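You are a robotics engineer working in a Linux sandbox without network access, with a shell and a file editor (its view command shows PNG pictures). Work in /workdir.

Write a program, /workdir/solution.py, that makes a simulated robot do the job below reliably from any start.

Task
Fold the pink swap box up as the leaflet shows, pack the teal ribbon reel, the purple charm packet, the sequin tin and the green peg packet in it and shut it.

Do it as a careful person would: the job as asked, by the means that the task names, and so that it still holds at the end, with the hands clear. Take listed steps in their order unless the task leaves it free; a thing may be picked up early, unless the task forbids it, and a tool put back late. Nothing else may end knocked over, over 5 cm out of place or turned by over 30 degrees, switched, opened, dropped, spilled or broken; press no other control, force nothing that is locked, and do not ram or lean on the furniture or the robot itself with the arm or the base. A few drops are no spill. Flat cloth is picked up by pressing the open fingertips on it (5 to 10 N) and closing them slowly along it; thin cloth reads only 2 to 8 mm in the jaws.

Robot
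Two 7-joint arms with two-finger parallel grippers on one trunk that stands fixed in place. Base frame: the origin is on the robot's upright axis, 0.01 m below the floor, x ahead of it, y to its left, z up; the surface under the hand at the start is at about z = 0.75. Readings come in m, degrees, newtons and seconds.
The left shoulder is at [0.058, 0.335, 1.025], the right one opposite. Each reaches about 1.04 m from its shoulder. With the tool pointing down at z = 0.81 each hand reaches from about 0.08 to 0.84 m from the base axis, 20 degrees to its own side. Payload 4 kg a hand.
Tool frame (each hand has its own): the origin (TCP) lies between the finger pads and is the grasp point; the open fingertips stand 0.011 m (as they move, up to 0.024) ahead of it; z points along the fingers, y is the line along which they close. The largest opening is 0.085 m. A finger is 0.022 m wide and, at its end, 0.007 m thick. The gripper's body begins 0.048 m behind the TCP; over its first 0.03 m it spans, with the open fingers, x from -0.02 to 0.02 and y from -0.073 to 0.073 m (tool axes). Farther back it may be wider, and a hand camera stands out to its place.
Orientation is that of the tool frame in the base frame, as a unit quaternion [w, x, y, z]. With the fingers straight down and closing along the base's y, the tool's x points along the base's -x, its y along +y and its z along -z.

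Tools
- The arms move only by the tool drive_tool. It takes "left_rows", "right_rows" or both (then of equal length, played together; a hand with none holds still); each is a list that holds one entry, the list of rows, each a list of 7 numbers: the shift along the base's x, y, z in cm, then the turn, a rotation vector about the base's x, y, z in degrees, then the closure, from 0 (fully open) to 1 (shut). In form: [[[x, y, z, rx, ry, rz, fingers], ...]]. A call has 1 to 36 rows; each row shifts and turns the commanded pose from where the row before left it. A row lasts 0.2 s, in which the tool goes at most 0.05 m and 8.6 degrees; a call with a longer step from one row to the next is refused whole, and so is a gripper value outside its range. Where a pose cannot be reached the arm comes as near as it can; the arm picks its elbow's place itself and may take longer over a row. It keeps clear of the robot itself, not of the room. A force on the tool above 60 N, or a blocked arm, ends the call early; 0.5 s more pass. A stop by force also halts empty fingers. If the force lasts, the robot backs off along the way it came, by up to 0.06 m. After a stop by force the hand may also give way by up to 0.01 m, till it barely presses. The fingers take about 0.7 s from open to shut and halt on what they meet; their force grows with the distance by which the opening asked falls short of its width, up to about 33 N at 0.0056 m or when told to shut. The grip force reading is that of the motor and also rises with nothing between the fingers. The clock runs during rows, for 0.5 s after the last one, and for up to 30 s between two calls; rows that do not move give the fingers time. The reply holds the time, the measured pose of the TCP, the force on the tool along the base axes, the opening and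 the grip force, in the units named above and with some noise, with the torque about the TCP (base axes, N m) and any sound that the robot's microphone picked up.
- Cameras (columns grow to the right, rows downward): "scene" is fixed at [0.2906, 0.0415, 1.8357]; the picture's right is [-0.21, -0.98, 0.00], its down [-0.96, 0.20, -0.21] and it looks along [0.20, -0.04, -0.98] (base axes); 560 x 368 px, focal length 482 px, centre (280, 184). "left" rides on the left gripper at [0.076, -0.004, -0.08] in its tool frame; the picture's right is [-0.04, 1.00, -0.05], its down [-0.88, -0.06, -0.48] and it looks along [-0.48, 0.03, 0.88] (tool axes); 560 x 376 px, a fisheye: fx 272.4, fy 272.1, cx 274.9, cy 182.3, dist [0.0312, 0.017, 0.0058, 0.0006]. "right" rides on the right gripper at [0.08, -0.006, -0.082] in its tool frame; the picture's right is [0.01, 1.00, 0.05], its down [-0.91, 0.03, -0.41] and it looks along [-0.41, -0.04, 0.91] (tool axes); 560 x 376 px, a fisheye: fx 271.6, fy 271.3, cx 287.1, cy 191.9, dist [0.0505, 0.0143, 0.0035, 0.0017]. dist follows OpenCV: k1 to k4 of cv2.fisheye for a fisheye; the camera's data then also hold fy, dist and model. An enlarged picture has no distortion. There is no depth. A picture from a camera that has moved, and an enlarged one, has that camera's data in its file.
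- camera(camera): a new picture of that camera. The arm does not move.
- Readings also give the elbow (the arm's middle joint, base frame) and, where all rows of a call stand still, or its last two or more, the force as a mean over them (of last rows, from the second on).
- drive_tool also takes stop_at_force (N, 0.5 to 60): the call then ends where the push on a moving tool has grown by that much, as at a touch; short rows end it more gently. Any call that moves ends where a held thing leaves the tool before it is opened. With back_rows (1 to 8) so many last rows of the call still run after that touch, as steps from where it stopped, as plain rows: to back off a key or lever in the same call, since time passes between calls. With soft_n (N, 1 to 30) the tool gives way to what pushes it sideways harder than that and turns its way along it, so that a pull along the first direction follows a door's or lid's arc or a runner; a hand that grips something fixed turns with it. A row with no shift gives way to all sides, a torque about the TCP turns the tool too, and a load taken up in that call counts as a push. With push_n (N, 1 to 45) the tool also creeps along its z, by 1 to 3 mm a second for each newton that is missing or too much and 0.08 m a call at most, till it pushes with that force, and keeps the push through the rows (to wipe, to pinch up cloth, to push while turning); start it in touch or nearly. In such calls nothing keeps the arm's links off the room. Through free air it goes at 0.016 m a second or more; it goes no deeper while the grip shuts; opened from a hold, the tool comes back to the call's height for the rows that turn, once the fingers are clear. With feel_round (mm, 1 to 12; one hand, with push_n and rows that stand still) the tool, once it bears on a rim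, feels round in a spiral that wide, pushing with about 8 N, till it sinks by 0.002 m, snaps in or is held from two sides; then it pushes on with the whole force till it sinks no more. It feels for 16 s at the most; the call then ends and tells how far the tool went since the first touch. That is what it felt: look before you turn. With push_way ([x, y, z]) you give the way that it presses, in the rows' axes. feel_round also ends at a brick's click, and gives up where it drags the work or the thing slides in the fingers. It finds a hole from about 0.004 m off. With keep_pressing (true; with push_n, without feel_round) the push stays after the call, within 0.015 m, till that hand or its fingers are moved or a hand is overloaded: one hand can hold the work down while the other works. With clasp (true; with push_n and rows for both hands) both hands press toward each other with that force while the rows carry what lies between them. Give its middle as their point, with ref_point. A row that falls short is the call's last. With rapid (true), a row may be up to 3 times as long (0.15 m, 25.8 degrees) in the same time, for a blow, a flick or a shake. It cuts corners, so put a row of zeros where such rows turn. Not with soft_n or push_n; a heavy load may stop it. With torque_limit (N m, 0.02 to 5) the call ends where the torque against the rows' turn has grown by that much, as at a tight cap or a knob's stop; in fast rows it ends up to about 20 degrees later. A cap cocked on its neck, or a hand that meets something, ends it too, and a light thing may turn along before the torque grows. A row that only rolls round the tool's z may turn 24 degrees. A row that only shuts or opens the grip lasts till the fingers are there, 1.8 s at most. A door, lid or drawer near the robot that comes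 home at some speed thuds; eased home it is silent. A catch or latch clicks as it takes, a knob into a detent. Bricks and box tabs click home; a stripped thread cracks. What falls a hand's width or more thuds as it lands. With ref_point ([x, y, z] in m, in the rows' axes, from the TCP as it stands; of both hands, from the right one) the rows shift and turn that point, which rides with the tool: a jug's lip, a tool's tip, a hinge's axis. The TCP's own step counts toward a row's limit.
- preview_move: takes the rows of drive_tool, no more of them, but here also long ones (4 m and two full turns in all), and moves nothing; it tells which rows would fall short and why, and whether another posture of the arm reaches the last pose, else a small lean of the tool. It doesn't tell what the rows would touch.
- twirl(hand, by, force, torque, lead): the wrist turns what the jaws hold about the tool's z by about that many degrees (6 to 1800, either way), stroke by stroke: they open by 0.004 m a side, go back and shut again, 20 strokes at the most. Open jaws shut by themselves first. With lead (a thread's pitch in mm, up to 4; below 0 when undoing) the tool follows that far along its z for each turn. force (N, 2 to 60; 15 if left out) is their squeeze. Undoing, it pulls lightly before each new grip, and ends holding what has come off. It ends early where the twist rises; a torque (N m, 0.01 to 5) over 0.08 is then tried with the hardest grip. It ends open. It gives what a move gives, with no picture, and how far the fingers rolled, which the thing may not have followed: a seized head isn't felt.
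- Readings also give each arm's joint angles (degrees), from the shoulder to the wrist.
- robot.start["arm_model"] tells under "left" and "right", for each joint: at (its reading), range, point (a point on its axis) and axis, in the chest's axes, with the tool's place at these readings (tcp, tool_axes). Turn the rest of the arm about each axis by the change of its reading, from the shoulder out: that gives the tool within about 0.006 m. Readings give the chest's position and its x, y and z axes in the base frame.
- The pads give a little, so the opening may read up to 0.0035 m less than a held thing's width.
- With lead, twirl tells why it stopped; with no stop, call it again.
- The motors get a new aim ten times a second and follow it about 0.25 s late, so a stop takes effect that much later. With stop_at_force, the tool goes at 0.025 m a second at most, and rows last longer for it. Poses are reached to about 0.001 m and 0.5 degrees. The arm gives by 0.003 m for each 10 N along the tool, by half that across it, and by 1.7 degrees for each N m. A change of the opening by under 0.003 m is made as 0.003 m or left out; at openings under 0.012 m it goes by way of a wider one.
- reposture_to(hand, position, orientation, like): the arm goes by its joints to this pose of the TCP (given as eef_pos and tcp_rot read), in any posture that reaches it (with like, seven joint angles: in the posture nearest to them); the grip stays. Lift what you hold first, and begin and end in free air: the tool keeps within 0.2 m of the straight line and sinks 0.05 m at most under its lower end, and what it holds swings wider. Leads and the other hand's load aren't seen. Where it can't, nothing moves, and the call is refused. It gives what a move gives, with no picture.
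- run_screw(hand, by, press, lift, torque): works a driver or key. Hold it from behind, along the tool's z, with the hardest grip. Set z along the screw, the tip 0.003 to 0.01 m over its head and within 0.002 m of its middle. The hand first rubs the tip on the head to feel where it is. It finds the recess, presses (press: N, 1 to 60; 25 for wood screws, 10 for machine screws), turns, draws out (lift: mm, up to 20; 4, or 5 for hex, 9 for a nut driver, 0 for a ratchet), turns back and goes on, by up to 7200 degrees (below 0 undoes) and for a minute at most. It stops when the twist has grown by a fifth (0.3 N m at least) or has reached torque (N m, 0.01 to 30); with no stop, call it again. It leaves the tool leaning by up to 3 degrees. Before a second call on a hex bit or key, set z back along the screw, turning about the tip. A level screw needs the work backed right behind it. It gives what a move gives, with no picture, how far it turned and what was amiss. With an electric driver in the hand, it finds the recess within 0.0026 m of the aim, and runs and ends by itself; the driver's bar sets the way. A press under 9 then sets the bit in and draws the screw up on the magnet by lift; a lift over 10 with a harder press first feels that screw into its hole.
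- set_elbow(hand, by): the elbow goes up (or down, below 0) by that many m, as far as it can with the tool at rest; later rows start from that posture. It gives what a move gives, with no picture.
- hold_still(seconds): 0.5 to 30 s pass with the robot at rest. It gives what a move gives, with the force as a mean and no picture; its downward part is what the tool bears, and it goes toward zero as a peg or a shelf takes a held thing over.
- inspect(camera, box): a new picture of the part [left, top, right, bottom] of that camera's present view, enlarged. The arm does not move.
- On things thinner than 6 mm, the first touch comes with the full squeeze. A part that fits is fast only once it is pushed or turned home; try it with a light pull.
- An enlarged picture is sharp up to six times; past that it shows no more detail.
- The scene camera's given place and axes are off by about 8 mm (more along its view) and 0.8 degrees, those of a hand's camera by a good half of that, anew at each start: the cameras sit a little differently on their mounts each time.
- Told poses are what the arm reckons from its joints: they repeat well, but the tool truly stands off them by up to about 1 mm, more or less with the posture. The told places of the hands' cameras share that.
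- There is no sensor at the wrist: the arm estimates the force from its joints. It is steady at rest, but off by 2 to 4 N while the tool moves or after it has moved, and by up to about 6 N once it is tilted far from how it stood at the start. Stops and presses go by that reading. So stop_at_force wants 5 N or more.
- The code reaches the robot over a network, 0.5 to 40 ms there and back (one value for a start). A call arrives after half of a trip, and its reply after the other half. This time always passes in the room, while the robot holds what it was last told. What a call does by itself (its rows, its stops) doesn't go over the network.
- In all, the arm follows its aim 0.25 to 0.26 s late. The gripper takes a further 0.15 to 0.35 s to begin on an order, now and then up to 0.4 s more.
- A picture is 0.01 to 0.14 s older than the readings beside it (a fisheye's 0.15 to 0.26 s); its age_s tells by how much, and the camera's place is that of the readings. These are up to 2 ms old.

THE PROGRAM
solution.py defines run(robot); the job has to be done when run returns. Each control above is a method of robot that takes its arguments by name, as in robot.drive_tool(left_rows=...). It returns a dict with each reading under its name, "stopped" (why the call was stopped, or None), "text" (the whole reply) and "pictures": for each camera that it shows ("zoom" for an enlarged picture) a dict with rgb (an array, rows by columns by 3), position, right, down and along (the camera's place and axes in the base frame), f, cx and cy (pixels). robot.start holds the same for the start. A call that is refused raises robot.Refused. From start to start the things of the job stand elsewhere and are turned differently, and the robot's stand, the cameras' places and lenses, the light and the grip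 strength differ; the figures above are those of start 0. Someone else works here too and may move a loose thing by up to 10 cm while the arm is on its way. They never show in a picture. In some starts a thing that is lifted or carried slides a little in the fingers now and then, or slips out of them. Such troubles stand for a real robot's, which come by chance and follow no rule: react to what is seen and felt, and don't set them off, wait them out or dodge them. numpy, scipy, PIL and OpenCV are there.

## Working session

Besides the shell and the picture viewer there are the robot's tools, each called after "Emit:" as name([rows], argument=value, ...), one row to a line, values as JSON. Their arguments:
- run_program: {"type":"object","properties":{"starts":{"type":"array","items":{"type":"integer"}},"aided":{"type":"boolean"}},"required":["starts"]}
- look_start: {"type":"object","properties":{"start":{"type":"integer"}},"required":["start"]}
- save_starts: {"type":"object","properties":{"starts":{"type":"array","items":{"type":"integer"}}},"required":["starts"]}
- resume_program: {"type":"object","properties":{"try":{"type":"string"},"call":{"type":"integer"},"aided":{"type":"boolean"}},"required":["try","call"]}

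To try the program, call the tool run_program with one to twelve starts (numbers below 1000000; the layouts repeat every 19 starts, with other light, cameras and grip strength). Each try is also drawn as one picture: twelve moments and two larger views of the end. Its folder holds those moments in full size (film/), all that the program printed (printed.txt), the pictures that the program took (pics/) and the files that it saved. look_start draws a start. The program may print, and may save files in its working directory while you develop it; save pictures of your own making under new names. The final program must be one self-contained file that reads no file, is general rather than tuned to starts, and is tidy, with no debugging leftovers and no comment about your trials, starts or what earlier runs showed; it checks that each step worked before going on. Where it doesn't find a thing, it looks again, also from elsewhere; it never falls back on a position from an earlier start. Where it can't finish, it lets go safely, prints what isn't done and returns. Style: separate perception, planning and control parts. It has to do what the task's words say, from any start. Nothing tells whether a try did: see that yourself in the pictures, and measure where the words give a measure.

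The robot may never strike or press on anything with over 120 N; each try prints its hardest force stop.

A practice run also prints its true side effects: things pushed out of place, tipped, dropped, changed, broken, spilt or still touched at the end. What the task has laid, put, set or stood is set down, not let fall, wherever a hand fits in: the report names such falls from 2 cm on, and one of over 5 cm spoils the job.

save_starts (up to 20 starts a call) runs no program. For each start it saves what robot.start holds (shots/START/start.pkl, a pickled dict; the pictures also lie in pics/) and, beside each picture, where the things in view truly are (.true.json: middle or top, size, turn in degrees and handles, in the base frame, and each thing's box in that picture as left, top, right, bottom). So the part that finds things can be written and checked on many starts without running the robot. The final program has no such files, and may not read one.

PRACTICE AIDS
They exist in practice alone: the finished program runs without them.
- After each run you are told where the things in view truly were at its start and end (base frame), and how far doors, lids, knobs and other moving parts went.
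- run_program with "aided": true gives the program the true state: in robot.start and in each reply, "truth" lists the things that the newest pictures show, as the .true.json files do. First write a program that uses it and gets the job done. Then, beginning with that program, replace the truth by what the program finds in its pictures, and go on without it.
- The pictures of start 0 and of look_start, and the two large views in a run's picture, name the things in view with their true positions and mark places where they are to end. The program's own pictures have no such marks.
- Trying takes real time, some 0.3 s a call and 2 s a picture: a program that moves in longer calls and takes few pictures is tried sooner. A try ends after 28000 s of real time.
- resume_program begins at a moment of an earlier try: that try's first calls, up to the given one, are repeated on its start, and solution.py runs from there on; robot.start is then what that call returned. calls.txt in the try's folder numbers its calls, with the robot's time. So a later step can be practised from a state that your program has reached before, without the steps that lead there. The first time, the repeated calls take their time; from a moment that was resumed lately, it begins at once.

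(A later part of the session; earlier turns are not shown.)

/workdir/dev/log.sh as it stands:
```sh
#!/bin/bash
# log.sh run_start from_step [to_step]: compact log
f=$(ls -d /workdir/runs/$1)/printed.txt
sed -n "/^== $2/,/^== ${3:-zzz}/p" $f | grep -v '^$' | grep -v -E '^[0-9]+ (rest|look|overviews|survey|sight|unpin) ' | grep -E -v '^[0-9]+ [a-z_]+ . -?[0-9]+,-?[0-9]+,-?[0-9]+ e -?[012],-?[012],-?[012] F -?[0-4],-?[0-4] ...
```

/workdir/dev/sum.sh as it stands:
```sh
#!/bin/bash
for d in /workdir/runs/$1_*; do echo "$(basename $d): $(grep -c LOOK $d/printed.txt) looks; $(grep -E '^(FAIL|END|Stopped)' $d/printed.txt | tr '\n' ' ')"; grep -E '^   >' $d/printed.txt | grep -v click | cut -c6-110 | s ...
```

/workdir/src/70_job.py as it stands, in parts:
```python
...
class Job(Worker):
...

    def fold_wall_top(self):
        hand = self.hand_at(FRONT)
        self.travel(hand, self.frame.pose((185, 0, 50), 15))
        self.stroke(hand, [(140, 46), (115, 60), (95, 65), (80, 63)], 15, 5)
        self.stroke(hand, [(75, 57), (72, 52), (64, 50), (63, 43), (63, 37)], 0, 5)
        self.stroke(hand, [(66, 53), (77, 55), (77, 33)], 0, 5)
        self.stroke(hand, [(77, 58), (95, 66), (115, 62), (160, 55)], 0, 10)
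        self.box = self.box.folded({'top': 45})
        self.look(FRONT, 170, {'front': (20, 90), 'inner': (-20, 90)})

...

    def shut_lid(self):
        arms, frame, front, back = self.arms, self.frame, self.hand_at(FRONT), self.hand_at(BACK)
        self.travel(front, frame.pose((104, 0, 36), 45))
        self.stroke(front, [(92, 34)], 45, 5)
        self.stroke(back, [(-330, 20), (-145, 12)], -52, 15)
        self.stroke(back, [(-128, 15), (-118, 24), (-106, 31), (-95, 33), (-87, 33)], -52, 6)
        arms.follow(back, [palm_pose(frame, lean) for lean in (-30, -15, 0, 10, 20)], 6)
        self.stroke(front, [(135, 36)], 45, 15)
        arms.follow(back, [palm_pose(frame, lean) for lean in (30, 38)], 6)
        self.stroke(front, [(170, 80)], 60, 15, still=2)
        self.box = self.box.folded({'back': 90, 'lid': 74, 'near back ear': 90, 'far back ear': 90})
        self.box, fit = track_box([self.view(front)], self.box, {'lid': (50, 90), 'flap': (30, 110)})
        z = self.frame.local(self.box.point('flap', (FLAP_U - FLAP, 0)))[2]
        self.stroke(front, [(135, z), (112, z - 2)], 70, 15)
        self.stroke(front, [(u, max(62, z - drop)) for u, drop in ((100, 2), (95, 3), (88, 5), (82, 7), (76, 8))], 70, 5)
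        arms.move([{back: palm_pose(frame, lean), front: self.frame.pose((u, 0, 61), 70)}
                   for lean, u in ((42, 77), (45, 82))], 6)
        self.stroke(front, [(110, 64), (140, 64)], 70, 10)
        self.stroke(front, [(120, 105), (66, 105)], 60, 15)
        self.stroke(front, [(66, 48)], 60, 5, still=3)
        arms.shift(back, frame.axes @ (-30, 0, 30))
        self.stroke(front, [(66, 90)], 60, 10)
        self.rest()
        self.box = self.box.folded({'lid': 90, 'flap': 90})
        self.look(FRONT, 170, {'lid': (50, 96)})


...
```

Emit:
run_program(starts=[3,8,4], aided=true)

```text
start 3: the program ran to its end; ended at 547 s after 263 calls; force stops 0; side effects: swap box is still touched; picture: runs/049_start3/film.png
truly, at the start (base frame, m): pink swap box middle [0.651, -0.078, 0.732], turned 163.0 degrees; teal ribbon reel middle [0.571, 0.129, 0.74], turned -70.0 degrees; pink swap box inside top [0.65, -0.08, 0.733], turned 163.0 degrees; purple charm packet middle [0.803, -0.53, 0.739], turned -82.0 degrees; sequin tin middle [0.673, 0.239, 0.739], turned -127.0 degrees; green peg packet middle [0.481, -0.498, 0.739], turned -66.0 degrees; pink swap box lid flap middle [0.558, -0.382, 0.732], turned to 0.0 degrees (shut 90.0, open 0.0); pink swap box right lid wing middle [0.495, -0.26, 0.732], turned to 0.0 degrees (shut 90.0, open 0.0); pink swap box lid middle [0.588, -0.285, 0.732], turned to 0.0 degrees (shut 90.0, open 0.0); pink swap box left lid wing middle [0.678, -0.316, 0.732], turned to 0.0 degrees (shut 90.0, open 0.0); pink swap box right back ear middle [0.518, -0.153, 0.732], turned to 0.0 degrees (shut 90.0, open 0.0); pink swap box back wall middle [0.618, -0.184, 0.732], turned to -0.0 degrees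 (shut 90.0, open 0.0); pink swap box right front ear middle [0.583, 0.06, 0.732], turned to -0.0 degrees (shut 90.0, open 0.0); pink swap box left back ear middle [0.719, -0.214, 0.732], turned to 0.0 degrees (shut 90.0, open 0.0); pink swap box right side middle [0.55, -0.047, 0.732], turned to 0.0 degrees (shut 90.0, open 0.0); pink swap box wall top middle [0.691, 0.054, 0.732], turned to -0.0 degrees (shut 90.0, open 0.0)
truly, at the end (base frame, m): pink swap box middle [0.535, 0.035, 0.732], turned -177.0 degrees; teal ribbon reel middle [0.582, 0.432, 0.74], turned -48.0 degrees; pink swap box inside top [0.535, 0.033, 0.733], turned -177.0 degrees; purple charm packet middle [0.803, -0.53, 0.739], turned -82.0 degrees; sequin tin middle [0.693, 0.476, 0.739], turned -118.0 degrees; pink swap box right back ear middle [0.485, -0.053, 0.755], turned to 85.8 degrees (shut 90.0, open 0.0); pink swap box left back ear middle [0.596, -0.048, 0.757], turned to 84.9 degrees (shut 90.0, open 0.0); pink swap box back wall middle [0.541, -0.076, 0.732], turned to 0.0 degrees (shut 90.0, open 0.0); pink swap box right side middle [0.454, 0.031, 0.756], turned to 90.4 degrees (shut 90.0, open 0.0); pink swap box left side middle [0.618, 0.039, 0.756], turned to 86.9 degrees (shut 90.0, open 0.0); pink swap box right front ear middle [0.479, 0.117, 0.755], turned to 87.2 degrees (shut 90.0, open 0.0); pink swap box inner wall middle [0.53, 0.134, 0.785], turned to 46.0 degrees (shut 90.0, open 0.0); pink swap box left front ear middle [0.585, 0.124, 0.757], turned to 83.7 degrees (shut 90.0, open 0.0); pink swap box wall top middle [0.529, 0.155, 0.769], turned to 57.2 degrees (shut 90.0, open 0.0); pink swap box front wall middle [0.53, 0.139, 0.749], turned to 44.8 degrees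 (shut 90.0, open 0.0); pink swap box lid middle [0.546, -0.181, 0.732], turned to -0.0 degrees (shut 90.0, open 0.0)
truly, parts that move: pink swap box lid flap turns from 90 (shut) to 0 (open) degrees: 0 at the start, 0 to 0 on the way, 0 at the end; pink swap box right lid wing turns from 90 (shut) to 0 (open) degrees: 0 at the start, 0 to 0 on the way, 0 at the end; pink swap box lid turns from 90 (shut) to 0 (open) degrees: 0 at the start, -0.1 to 0.1 on the way, -0 at the end; pink swap box left lid wing turns from 90 (shut) to 0 (open) degrees: 0 at the start, 0 to 0 on the way, 0 at the end; pink swap box right back ear turns from 90 (shut) to 0 (open) degrees: 0 at the start, -51 to 159.9 on the way, 85.8 at the end; pink swap box back wall turns from 90 (shut) to 0 (open) degrees: -0 at the start, -0.2 to 0.1 on the way, 0 at the end; pink swap box right front ear turns from 90 (shut) to 0 (open) degrees: -0 at the start, -51.1 to 150.4 on the way, 87.2 at the end; pink swap box left back ear turns from 90 (shut) to 0 (open) degrees: 0 at the start, -28 to 158.5 on the way, 84.9 at the end

start 8: the program ran to its end; ended at 991 s after 517 calls; force stops 0; side effects: green peg packet was let fall 4 cm into its place; picture: runs/049_start8/film.png
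truly, at the start (base frame, m): pink swap box middle [0.506, -0.081, 0.744], turned -9.0 degrees; teal ribbon reel middle [0.555, -0.381, 0.753], turned -37.0 degrees; pink swap box inside top [0.507, -0.079, 0.746], turned -9.0 degrees; purple charm packet middle [0.757, 0.379, 0.752], turned 137.0 degrees; sequin tin middle [0.372, -0.297, 0.752], turned 35.0 degrees; green peg packet middle [0.627, 0.373, 0.751], turned -50.0 degrees; pink swap box lid middle [0.54, 0.133, 0.744], turned to 0.0 degrees (shut 90.0, open 0.0); pink swap box left lid wing middle [0.446, 0.151, 0.744], turned to 0.0 degrees (shut 90.0, open 0.0); pink swap box lid flap middle [0.556, 0.233, 0.744], turned to 0.0 degrees (shut 90.0, open 0.0); pink swap box inner wall middle [0.481, -0.244, 0.744], turned to 0.0 degrees (shut 90.0, open 0.0); pink swap box right lid wing middle [0.635, 0.121, 0.744], turned to 0.0 degrees (shut 90.0, open 0.0); pink swap box wall top middle [0.485, -0.217, 0.744], turned to -0.0 degrees (shut 90.0, open 0.0); pink swap box back wall middle [0.524, 0.029, 0.744], turned to -0.0 degrees (shut 90.0, open 0.0); pink swap box right front ear middle [0.593, -0.208, 0.744], turned to -0.0 degrees (shut 90.0, open 0.0); pink swap box front wall middle [0.489, -0.19, 0.744], turned to -0.0 degrees (shut 90.0, open 0.0); pink swap box left back ear middle [0.42, 0.045, 0.744], turned to 0.0 degrees (shut 90.0, open 0.0)
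truly, at the end (base frame, m): pink swap box middle [0.489, -0.049, 0.744], turned 0.0 degrees; teal ribbon reel middle [0.536, -0.042, 0.756], turned -50.0 degrees; pink swap box inside top [0.489, -0.047, 0.746], turned 0.0 degrees; purple charm packet middle [0.525, -0.098, 0.765], turned 174.0 degrees; sequin tin middle [0.446, -0.043, 0.755], turned 32.0 degrees; green peg packet middle [0.455, -0.107, 0.762], turned 1.0 degrees; pink swap box inner wall middle [0.49, -0.179, 0.777], turned to 63.0 degrees (shut 90.0, open 0.0); pink swap box lid flap middle [0.49, -0.132, 0.78], turned to 65.6 degrees (shut 90.0, open 0.0); pink swap box left front ear middle [0.433, -0.147, 0.769], turned to 59.8 degrees (shut 90.0, open 0.0); pink swap box front wall middle [0.49, -0.159, 0.747], turned to 6.0 degrees (shut 90.0, open 0.0); pink swap box right front ear middle [0.547, -0.146, 0.769], turned to 59.8 degrees (shut 90.0, open 0.0); pink swap box lid middle [0.489, -0.042, 0.795], turned to 89.8 degrees (shut 90.0, open 0.0); pink swap box left lid wing middle [0.414, -0.047, 0.776], turned to 96.7 degrees (shut 90.0, open 0.0); pink swap box left side middle [0.407, -0.049, 0.769], turned to 89.0 degrees (shut 90.0, open 0.0); pink swap box right lid wing middle [0.565, -0.045, 0.776], turned to 94.4 degrees (shut 90.0, open 0.0); pink swap box right side middle [0.571, -0.048, 0.769], turned to 89.0 degrees (shut 90.0, open 0.0)
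truly, parts that move: pink swap box lid turns from 90 (shut) to 0 (open) degrees: 0 at the start, -2.4 to 91.1 on the way, 89.8 at the end; pink swap box left lid wing turns from 90 (shut) to 0 (open) degrees: 0 at the start, -5.9 to 162.2 on the way, 96.7 at the end; pink swap box lid flap turns from 90 (shut) to 0 (open) degrees: 0 at the start, 0 to 117.8 on the way, 65.6 at the end; pink swap box inner wall turns from 90 (shut) to 0 (open) degrees: 0 at the start, 0 to 107.7 on the way, 63 at the end; pink swap box right lid wing turns from 90 (shut) to 0 (open) degrees: 0 at the start, 0 to 158.4 on the way, 94.4 at the end; pink swap box wall top turns from 90 (shut) to 0 (open) degrees: -0 at the start, -0 to 97.5 on the way, 41.2 at the end; pink swap box back wall turns from 90 (shut) to 0 (open) degrees: -0 at the start, -0 to 91.4 on the way, 88.5 at the end; pink swap box right front ear turns from 90 (shut) to 0 (open) degrees: -0 at the start, -27.9 to 140 on the way, 59.8 at the end

start 4: the program ran to its end; ended at 447 s after 214 calls; force stops 0; side effects: the hand isn't clear of swap box; picture: runs/049_start4/film.png
truly, at the start (base frame, m): pink swap box middle [0.403, 0.144, 0.74], turned 176.0 degrees; teal ribbon reel middle [0.498, -0.17, 0.748], turned 130.0 degrees; pink swap box inside top [0.403, 0.143, 0.742], turned 176.0 degrees; purple charm packet middle [0.349, 0.444, 0.748], turned -146.0 degrees; sequin tin middle [0.609, 0.437, 0.749], turned -64.0 degrees; green peg packet middle [0.589, -0.348, 0.748], turned 144.0 degrees; pink swap box inner wall middle [0.416, 0.309, 0.74], turned to 0.0 degrees (shut 90.0, open 0.0); pink swap box left lid wing middle [0.482, -0.082, 0.74], turned to 0.0 degrees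 (shut 90.0, open 0.0); pink swap box wall top middle [0.414, 0.282, 0.74], turned to -0.0 degrees (shut 90.0, open 0.0); pink swap box lid middle [0.387, -0.071, 0.74], turned to 0.0 degrees (shut 90.0, open 0.0); pink swap box left front ear middle [0.517, 0.249, 0.74], turned to -0.0 degrees (shut 90.0, open 0.0); pink swap box front wall middle [0.412, 0.255, 0.74], turned to -0.0 degrees (shut 90.0, open 0.0); pink swap box lid flap middle [0.38, -0.172, 0.74], turned to 0.0 degrees (shut 90.0, open 0.0); pink swap box left back ear middle [0.5, 0.027, 0.74], turned to 0.0 degrees (shut 90.0, open 0.0); pink swap box back wall middle [0.395, 0.034, 0.74], turned to -0.0 degrees (shut 90.0, open 0.0); pink swap box right lid wing middle [0.292, -0.067, 0.74], turned to 0.0 degrees (shut 90.0, open 0.0)
truly, at the end (base frame, m): pink swap box middle [0.427, 0.043, 0.74], turned -178.0 degrees; teal ribbon reel middle [0.458, -0.453, 0.748], turned 109.0 degrees; pink swap box inside top [0.427, 0.041, 0.742], turned -178.0 degrees; purple charm packet middle [0.349, 0.444, 0.748], turned -146.0 degrees; sequin tin middle [0.609, 0.437, 0.749], turned -64.0 degrees; green peg packet middle [0.578, -0.46, 0.748], turned 180.0 degrees; pink swap box left back ear middle [0.485, -0.039, 0.765], turned to 86.7 degrees (shut 90.0, open 0.0); pink swap box right back ear middle [0.376, -0.045, 0.764], turned to 84.4 degrees (shut 90.0, open 0.0); pink swap box back wall middle [0.431, -0.068, 0.74], turned to 0.0 degrees (shut 90.0, open 0.0); pink swap box left side middle [0.509, 0.046, 0.764], turned to 88.4 degrees (shut 90.0, open 0.0); pink swap box right side middle [0.345, 0.04, 0.764], turned to 90.1 degrees (shut 90.0, open 0.0); pink swap box inner wall middle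 [0.423, 0.139, 0.798], turned to 34.8 degrees (shut 90.0, open 0.0); pink swap box wall top middle [0.422, 0.159, 0.781], turned to 57.2 degrees (shut 90.0, open 0.0); pink swap box right front ear middle [0.371, 0.125, 0.764], turned to 87.4 degrees (shut 90.0, open 0.0); pink swap box left front ear middle [0.476, 0.13, 0.765], turned to 86.0 degrees (shut 90.0, open 0.0); pink swap box front wall middle [0.423, 0.145, 0.759], turned to 51.1 degrees (shut 90.0, open 0.0)
truly, parts that move: pink swap box inner wall turns from 90 (shut) to 0 (open) degrees: 0 at the start, 0 to 61.6 on the way, 34.8 at the end; pink swap box left lid wing turns from 90 (shut) to 0 (open) degrees: 0 at the start, 0 to 0 on the way, 0 at the end; pink swap box wall top turns from 90 (shut) to 0 (open) degrees: -0 at the start, -0 to 98.2 on the way, 57.2 at the end; pink swap box lid turns from 90 (shut) to 0 (open) degrees: 0 at the start, -0.1 to 0 on the way, -0 at the end; pink swap box left front ear turns from 90 (shut) to 0 (open) degrees: -0 at the start, -38.4 to 142.9 on the way, 86 at the end; pink swap box front wall turns from 90 (shut) to 0 (open) degrees: -0 at the start, -0 to 91.8 on the way, 51.1 at the end; pink swap box lid flap turns from 90 (shut) to 0 (open) degrees: 0 at the start, 0 to 0 on the way, 0 at the end; pink swap box left back ear turns from 90 (shut) to 0 (open) degrees: 0 at the start, -38.3 to 162.1 on the way, 86.7 at the end
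```

```bash
cd /workdir && dev/sum.sh 049
```

```text
049_start3: 23 looks; FAIL tuck_inner_wall the inner wall is not locked END flap=0 NW=0 lid=-0 FW=0 NBE=86 back=0 NFE=87 FBE=85 NS=90 top=57 front=45 inner=46 FS=87 FFE=84 
049_start4: 17 looks; FAIL tuck_inner_wall the inner wall is not locked END inner=35 FW=0 top=57 lid=-0 FFE=86 front=51 flap=0 FBE=87 back=0 NW=0 NFE=87 NS=90 NBE=84 FS=88 
      1 stopped in row 2 (left hand): the held thing left the tool; the commanded pose is now the measured one
      1 stopped in row 3 (left hand): the held thing left the tool; the commanded pose is now the measured one
      1 stopped in row 4 (left hand): the held thing left the tool; the commanded pose is now the measured one
049_start8: 43 looks; END lid=90 NW=97 flap=66 inner=63 FW=94 top=41 back=88 FFE=60 front=6 NBE=90 NFE=60 NS=89 FBE=90 FS=88 
      1 stopped in row 10 (left hand): the held thing left the tool; the commanded pose is now the measured one
      1 stopped in row 3 (right hand): the held thing left the tool; the commanded pose is now the measured one
```

```bash
cd /workdir && for s in 3 4 8; do dev/log.sh 049_start$s fold_wall_top raise_back_wall | cut -c1-125 | sed 's/tuck_inne //; s/fold_wall //'; done
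```

```text
== fold_wall_top 230 t 492.8
233 l 80,0,64 e 0,0,1 F 2,-1,-1  [-1 0 1 y0] NFE=99 top=32 front=91 inner=3 FFE=96
234 l 69,-1,55 e 6,-1,18 F 17,8,32  [-3 -1 1 y0] NFE=119 NS=83 top=63 front=93 inner=13 FS=82 FFE=109
235 l 72,-2,49 e -5,-2,16 F -1,6,24  [-3 -1 1 y0] NFE=89 NS=90 top=95 front=86 FS=90 FFE=89
236 l 159,1,56 e -1,1,1 F -4,-1,-1  [-2 -1 1 y0] NFE=87 top=48 front=50 inner=4 FS=87 FFE=85
238 LOOK fit 0.42 [0 -1 1 y0] moved 2 front 49/50 inner 10/4
== tuck_inner_wall 238 t 511.6
241 l 68,0,33 e -1,0,5 F 2,2,7 g45.0/3  [0 -1 1 y0] NFE=90 top=97 front=90 inner=13 FS=90 FFE=93
242 l 71,0,29 e 0,0,7 F 3,0,10 g38.4/4  [0 -1 1 y0] inner=33
243 l 74,0,25 e 0,0,8 F 3,1,12 g31.3/5  [0 -1 1 y0] inner=52 FFE=90
244 l 76,0,25 e -1,0,11 F 1,3,17 g27.3/11  [0 -1 1 y0] inner=58
245 l 76,0,25 e -4,0,14 F 3,3,21 g26.0/29  [0 -1 1 y0] 
246 l 79,0,27 e -3,0,13 F 2,4,21 g18.9/16  [0 -1 1 y0] 
247 l 80,0,27 e -2,0,9 F 1,2,10 g18.0/38  [0 -1 1 y0] inner=62
248 l 80,0,27 e -2,0,17 F 3,9,27 g18.0/37  [0 -1 1 y0] 
249 l 80,-1,27 e -2,-1,7 F 0,-1,10 g18.0/37  [0 -1 1 y0] 
250 l 80,-1,27 e -2,-1,17 F 3,9,27 g18.0/38  [0 -1 1 y0] top=95 inner=64
251 l 80,-1,27 e -2,-1,7 F 0,1,12 g17.7/38  [0 -1 1 y0] top=93 inner=67
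252 l 80,-1,27 e -2,-1,17 F 4,8,24 g17.0/38  [0 -1 1 y0] top=91 inner=70
253 l 81,-1,26 e -2,-1,7 F 0,0,10 g16.7/36  [0 -1 1 y0] top=86 inner=77
254 l 81,-1,26 e -2,-1,17 F 3,4,26 g16.1/34  [0 -1 1 y0] top=83 inner=82
255 l 81,-1,27 e -1,-1,7 F 1,2,7 g14.9/30  [0 -1 1 y0] top=78 inner=90
256 l 81,1,18 e -2,1,1 F -3,2,-2 g18.0/10  [1 -1 1 y0] top=82 inner=84
257 l 82,0,17 e -2,0,2 F -3,0,0 g27.3/1  [1 -1 1 y0] front=88 inner=76
258 l 83,1,67 e -1,1,1 F -2,-2,-2 g27.3/0  [2 0 1 y0] NFE=87 top=57 front=51 inner=46 FS=87 FFE=85
259 l 82,1,67 e -1,1,1 F -2,-2,-2  [2 0 1 y0] front=46
260 l 78,0,52 e -3,0,11 F -1,4,18  [2 0 1 y0] top=62 inner=60 FS=91 FFE=88
261 l 80,1,71 e -1,1,1 F -2,-1,-3  [2 0 1 y0] top=57 inner=46 FS=87 FFE=84
263 LOOK fit 0.41 [-1 0 1 y0] moved 4 NS 92/90 FS 87/87 front 45/45
FAIL tuck_inner_wall the inner wall is not locked
END flap=0 NW=0 lid=-0 FW=0 NBE=86 back=0 NFE=87 FBE=85 NS=90 top=57 front=45 inner=46 FS=87 FFE=84
== fold_wall_top 180 t 392.7
183 l 80,1,63 e 0,1,0 F 3,0,4  [-1 1 0 y0] top=38 FFE=93 front=89 NFE=91
184 l 74,1,55 e 11,1,18 F 24,6,46  [-1 1 0 y0] inner=29 top=53 FFE=100 front=92 NFE=106 FS=82
185 l 74,0,49 e -3,0,16 F 0,5,35  [-1 1 0 y0] inner=25 top=90 FFE=89 front=84 NFE=89 NS=90 FS=90
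186 l 160,1,55 e 0,1,0 F -1,0,0  [-1 1 0 y0] inner=11 top=46 FFE=86 front=49 NFE=87 FS=88
188 LOOK fit 0.50 [-1 2 0 y0] moved 1 front 50/49 inner 14/11
== tuck_inner_wall 188 t 411.7
191 l 68,1,30 e 0,1,2 F 1,-1,6 g45.2/1  [-1 2 0 y0] inner=21 top=96 FFE=92 front=90 NFE=90 FS=90
192 l 70,1,26 e -1,1,4 F 1,0,10 g39.3/4  [-1 2 0 y0] inner=39 top=98 FFE=90
   > stopped in row 2 (left hand): the held thing left the tool; the commanded pose is now the measured one
193 l 73,1,22 e -2,1,4 F 1,0,2 g34.8/15 STOP [-1 2 0 y0] inner=58
194 l 73,0,22 e -4,0,8 F -4,5,17 g34.8/15  [0 2 0 y0] 
195 l 74,0,22 e -6,0,11 F -6,7,23 g34.5/14  [0 2 0 y-1] 
196 l 75,-1,22 e -7,-1,8 F -5,6,17 g34.1/14  [1 1 0 y-1] inner=60
197 l 77,-1,22 e -5,-1,4 F -5,3,8 g33.5/18  [3 1 0 y-1] 
198 l 77,-1,22 e -5,-1,12 F -4,6,24 g34.1/18  [3 1 0 y-1] 
199 l 79,-1,22 e -4,-1,3 F -3,1,4 g33.5/17  [4 1 0 y-1] 
200 l 79,-1,22 e -4,-1,13 F -2,5,26 g33.5/18  [4 1 0 y-1] 
201 l 79,-1,22 e -4,-1,3 F -4,1,4 g33.1/17  [4 1 0 y-1] 
202 l 79,-1,22 e -4,-1,13 F 0,6,27 g33.5/18  [4 1 0 y-1] 
203 l 79,-1,22 e -4,-1,3 F -3,2,5 g33.5/17  [4 1 0 y-1] 
204 l 79,-1,22 e -4,-1,13 F 0,6,27 g33.5/17  [4 1 0 y-1] inner=62
205 l 79,-1,22 e -4,-1,3 F -3,1,5 g33.1/16  [4 1 0 y-1] 
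206 l 79,-1,22 e -5,-1,6 F -3,2,11 g33.1/16  [4 1 0 y-1] 
207 l 79,-1,23 e -5,-1,7 F -3,1,14 g33.1/17  [4 1 0 y-1] 
   > stopped in row 3 (left hand): the held thing left the tool; the commanded pose is now the measured one
208 l 83,0,49 e 0,0,-16 F 2,-1,-1 g27.6/1 STOP [6 1 2 y0 t1] inner=41 top=72 front=85
209 l 84,-1,49 e 0,0,0 F 3,-1,-1 g13.3/22  [2 1 1 y0 t1] inner=54 top=79 front=89
210 l 81,-1,47 e 0,-1,6 F 2,0,14 g12.7/21  [-3 1 0 y0] top=84
211 l 79,0,68 e -2,0,-2 F -3,-3,-5 g12.7/22  [0 1 11 y0 t7] top=78 front=85 back=7
   > stopped in row 4 (left hand): the held thing left the tool; the commanded pose is now the measured one
214 LOOK fit 0.48 [-2 3 0 y0] moved 5 NS 90/90 FS 91/88 front 53/51
FAIL tuck_inner_wall the inner wall is not locked
END inner=35 FW=0 top=57 lid=-0 FFE=86 front=51 flap=0 FBE=87 back=0 NW=0 NFE=87 NS=90 NBE=84 FS=88
== fold_wall_top 181 t 382.3
184 r 81,0,64 e 1,0,1 F 2,0,2  [0 0 0 y0] top=31 FFE=95 front=91 NFE=91
185 r 73,-2,55 e 10,-2,18 F 18,9,37  [0 -1 0 y0] inner=43 top=47 FFE=99 NFE=113 FS=82
186 r 71,-2,45 e -6,-2,12 F -5,2,21  [0 -1 0 y0] top=84 FFE=89 front=85 NFE=89 NS=90 FS=90
187 r 160,-1,55 e 0,-1,0 F -1,0,-1  [0 -1 0 y0] inner=20 top=42 FFE=85 front=50 NFE=87 FS=87
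189 LOOK fit 0.43 [1 -1 0 y0] moved 1 front 48/50 inner 19/20
== tuck_inner_wall 189 t 401.0
192 r 68,-1,30 e -1,-1,1 F -1,0,2 g42.0/0  [1 -1 0 y0] inner=34 top=83 FFE=94 front=90 NFE=90
   > stopped in row 3 (right hand): the held thing left the tool; the commanded pose is now the measured one
193 r 71,-1,25 e 0,-1,3 F -2,0,2 g36.4/1 STOP [1 -1 0 y0] inner=38 top=93 FFE=90 FS=90
194 r 75,-2,20 e 0,-2,2 F 0,-1,5 g29.1/3  [1 -1 0 y0] inner=47 top=98
195 r 78,-1,16 e 1,-1,2 F 0,-1,4 g22.0/2  [1 -1 0 y0] inner=64 top=95
196 r 79,-1,16 e -1,-1,4 F -2,3,11 g22.0/13  [1 -1 0 y0] 
197 r 79,0,16 e -3,0,2 F -3,0,8 g20.4/21  [1 -1 0 y0] inner=72 top=90
198 r 81,0,17 e -1,0,0 F -4,0,0 g18.8/30  [2 0 1 y0] inner=80 top=85
199 r 81,0,16 e -2,0,6 F -1,4,12 g18.8/29  [2 0 0 y0] 
200 r 82,0,19 e -1,0,-1 F -4,-1,-2 g17.2/25  [2 0 2 y0 t1] inner=88 top=80
201 r 82,-1,16 e 0,-1,6 F -1,3,16 g16.8/24  [3 -1 0 y0] inner=90 top=78
202 r 84,-1,19 e 1,-1,-1 F 1,-1,-2 g10.8/13  [2 -1 2 y0 t1] inner=108 top=70
207 r 81,0,53 e 0,0,12 F 1,5,23  [2 -1 0 y0] 
210 LOOK fit 0.49 [2 0 0 y0] moved 1 NS 91/90 FS 91/90 front 89/90
== raise_back_wall 216 t 442.8
```

```bash
cd /workdir
dev/log.sh 049_start8 pack | grep -v -E 'ITEM|LOOK.*moved [0-9] $|squeeze' | tail -42 | cut -c1-135 | sed 's/shut_lid //'
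```

```text
395 put_down l 33,-35,64 e 1,0,55 F 2,1,1 g38.4/18 STOP [-27 1 0 y0] 
414 put_down r -64,-41,66 e 0,-1,0 F -2,0,1 g50.8/20  [-28 2 0 y0] 
415 put_down r -34,-42,67 e 0,-1,1 F -2,2,0 g50.8/20  [-28 2 0 y0] 
416 put_down r -34,-42,10 e 0,-1,0 F -2,0,0 g50.8/20  [-28 2 0 y0] 
435 put_down r -63,41,67 e 0,-1,1 F -3,0,1 g50.0/20  [-28 2 0 y0] 
436 put_down r -34,40,67 e 0,-1,1 F -2,1,0 g50.0/20  [-28 2 0 y0] 
437 put_down r -34,40,10 e 0,-1,1 F -2,0,1 g50.0/20  [-28 2 0 y0] 
457 put_down l -532,-97,66 e 1,1,0 F 1,1,-1 g31.6/19  [-28 1 0 y0] 
458 put_down l 32,34,65 e 0,0,-1 F 2,1,0 g31.6/19  [-28 1 0 y0] 
459 put_down l 32,34,60 e 0,0,51 F 2,0,2 g31.6/19 STOP [-28 1 0 y0] inner=68 FFE=87 front=49 FS=90
460 put_down l 32,34,60 e 0,0,0 F 2,0,1 g39.6/0  [-28 1 0 y0] inner=64 FFE=85 FS=87
== stand_lid_up 468 t 887.3
471 pin r -32,0,18 e -2,0,4 F -4,0,7  [-28 1 0 y0] inner=67 FFE=87 FS=90
472 pin r -32,-2,13 e -2,-2,25 F -1,11,47  [-28 1 0 y0] inner=78 top=45 FFE=91 front=52 NFE=91
473 pin r -32,-2,13 e -1,-9,25 F -4,1,45  [-28 1 0 y0] 
477 LOOK fit 0.54 [-1 0 0 y0] moved 22 back 2/5 lid 2/-1 flap 53/55
479 stand_lid l -340,0,58 e 0,0,1 F 1,1,0 g40.0/0  [-1 0 0 y0] FFE=89
481 swing_lid l -303,2,14 e 4,2,1 F 3,-1,0 g3.2/30  [-1 0 0 y0] lid=-2 flap=51
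482 swing_lid l -303,2,14 e 11,2,2 F 13,-4,-1 g3.2/29  [-1 0 0 y0] 
483 swing_lid l -71,1,225 e -1,1,0 F -2,2,-12 g2.7/29  [-1 0 4 y0 t2] flap=18 inner=71 back=89 FFE=87 NBE=90 NFE=88 FBE=90
484 swing_lid   [-1 -1 4 y0 t2] 
485 swing_lid l -222,1,173 e 4,1,2 F 8,-1,-10 g3.2/30  [-1 -1 1 y0 t1] lid=1 flap=40 NBE=88 FBE=87
486 stand_lid l -222,1,174 e 4,1,2 F 0,-2,-1 g30.0/1  [-1 0 0 y0] inner=73 top=50
488 stand_lid l -341,0,241 e -1,0,1 F 2,0,0  [-1 0 0 y0] back=39
493 LOOK fit 0.50 [0 2 0 y0] moved 2 back 37/39 lid 1/-0 flap 46/41
== 493 t 943.5
495 r 104,1,36 e 0,1,0 F -2,0,0  [-14 1 0 y0] inner=58 top=68 FFE=80 front=22 NFE=86
496 r 92,0,35 e 0,0,1 F -1,-2,0  [-28 1 0 y0] inner=62 top=65 FFE=78 front=19
497 l -145,0,12 e 0,0,0 F 0,2,1  [-28 1 0 y0] back=61 NFE=84
498 l -100,-4,33 e -13,-4,0 F -18,0,4  [-12 -2 8 y0 t5] inner=50 top=78 back=90 FFE=92 front=29 NBE=90 NFE=90 FBE=90
499 l -116,-2,38 e -12,-2,2 F -17,-2,4  [-10 -1 4 y1 t3] lid=56 inner=48 top=80 NBE=113 FBE=113
500 r 136,1,36 e 1,1,0 F -4,-1,-2  [8 2 0 y0] lid=53 inner=62 top=54 FFE=81 front=31 NBE=91 NFE=84 FBE=91
501 l -106,0,43 e 1,0,1 F -1,-1,2  [9 2 0 y0] lid=73 front=28
503 LOOK fit 0.41 [12 -1 0 y-1] moved 4 lid 74/73 flap 46/41
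504 r 113,0,72 e 1,0,0 F 1,0,-3  [12 -2 0 y-1] flap=53 front=30
505 r 77,0,66 e 1,0,0 F 0,0,-4  [12 -2 0 y-1] lid=71 flap=118 FFE=83 front=32
506 l -105,-5,49 e -1,-1,4 F -2,0,6 r 83,0,61 e 1,0,0 F -2,0,-1  [12 -2 0 y-1] lid=77 flap=112 inner=67 FFE=81 front=25
507 r 140,0,64 e 0,0,0 F -4,-1,-2  [12 -2 0 y-1] lid=81 flap=73 inner=53 top=42 FFE=62 front=7 NFE=62
509 r 63,0,54 e -3,0,6 F -6,0,13  [12 -2 0 y-1] lid=91 flap=66 inner=83 top=25 FFE=60 front=0 NFE=60
511 r 66,0,90 e 0,0,0 F -3,-1,-3  [12 -2 0 y-1] inner=63 top=41 back=88 front=6
517 LOOK fit 0.67 [2 0 0 y0] moved 10 lid 87/90
END lid=90 NW=97 flap=66 inner=63 FW=94 top=41 back=88 FFE=60 front=6 NBE=90 NFE=60 NS=89 FBE=90 FS=88
```

```bash
cd /workdir && ls && wc -l src/* dev/*
```

```text
dev
pics
runs
shots
solution.py
src
start0
v
   198 src/10_model.py
   254 src/20_box_vision.py
   102 src/30_table_vision.py
   146 src/40_plan.py
   108 src/50_control.py
   230 src/60_skills.py
   283 src/70_job.py
     5 dev/b.py
     8 dev/build.py
     5 dev/cal46.pkl
    22 dev/cam.py
    79 dev/debug.py
    15 dev/e1.py
     7 dev/e10.py
    27 dev/e11.py
    23 dev/e12.py
    22 dev/e13.py
    22 dev/e14.py
    20 dev/e15.py
    23 dev/e16.py
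    19 dev/e17.py
    14 dev/e18.py
    21 dev/e19.py
    25 dev/e2.py
    25 dev/e20.py
    36 dev/e21.py
    26 dev/e22.py
    22 dev/e23.py
    16 dev/e24.py
    31 dev/e25.py
    21 dev/e26.py
    17 dev/e27.py
    16 dev/e3.py
    17 dev/e4.py
    12 dev/e5.py
    18 dev/e6.py
    27 dev/e7.py
    19 dev/e8.py
    20 dev/e9.py
    20 dev/e9_front_ok.py
     7 dev/ed.py
    56 dev/geo.py
     3 dev/last.sh
    41 dev/lib0.py
    82 dev/lib1.py
   116 dev/lib2.py
     4 dev/log.sh
    12 dev/mont.py
    13 dev/off.py
    40 dev/smoke.py
     2 dev/sum.sh
    11 dev/t1.py
    14 dev/t2.py
    17 dev/t3.py
    15 dev/t4.py
    19 dev/t5.py
    24 dev/t6.py
  2497 total
```

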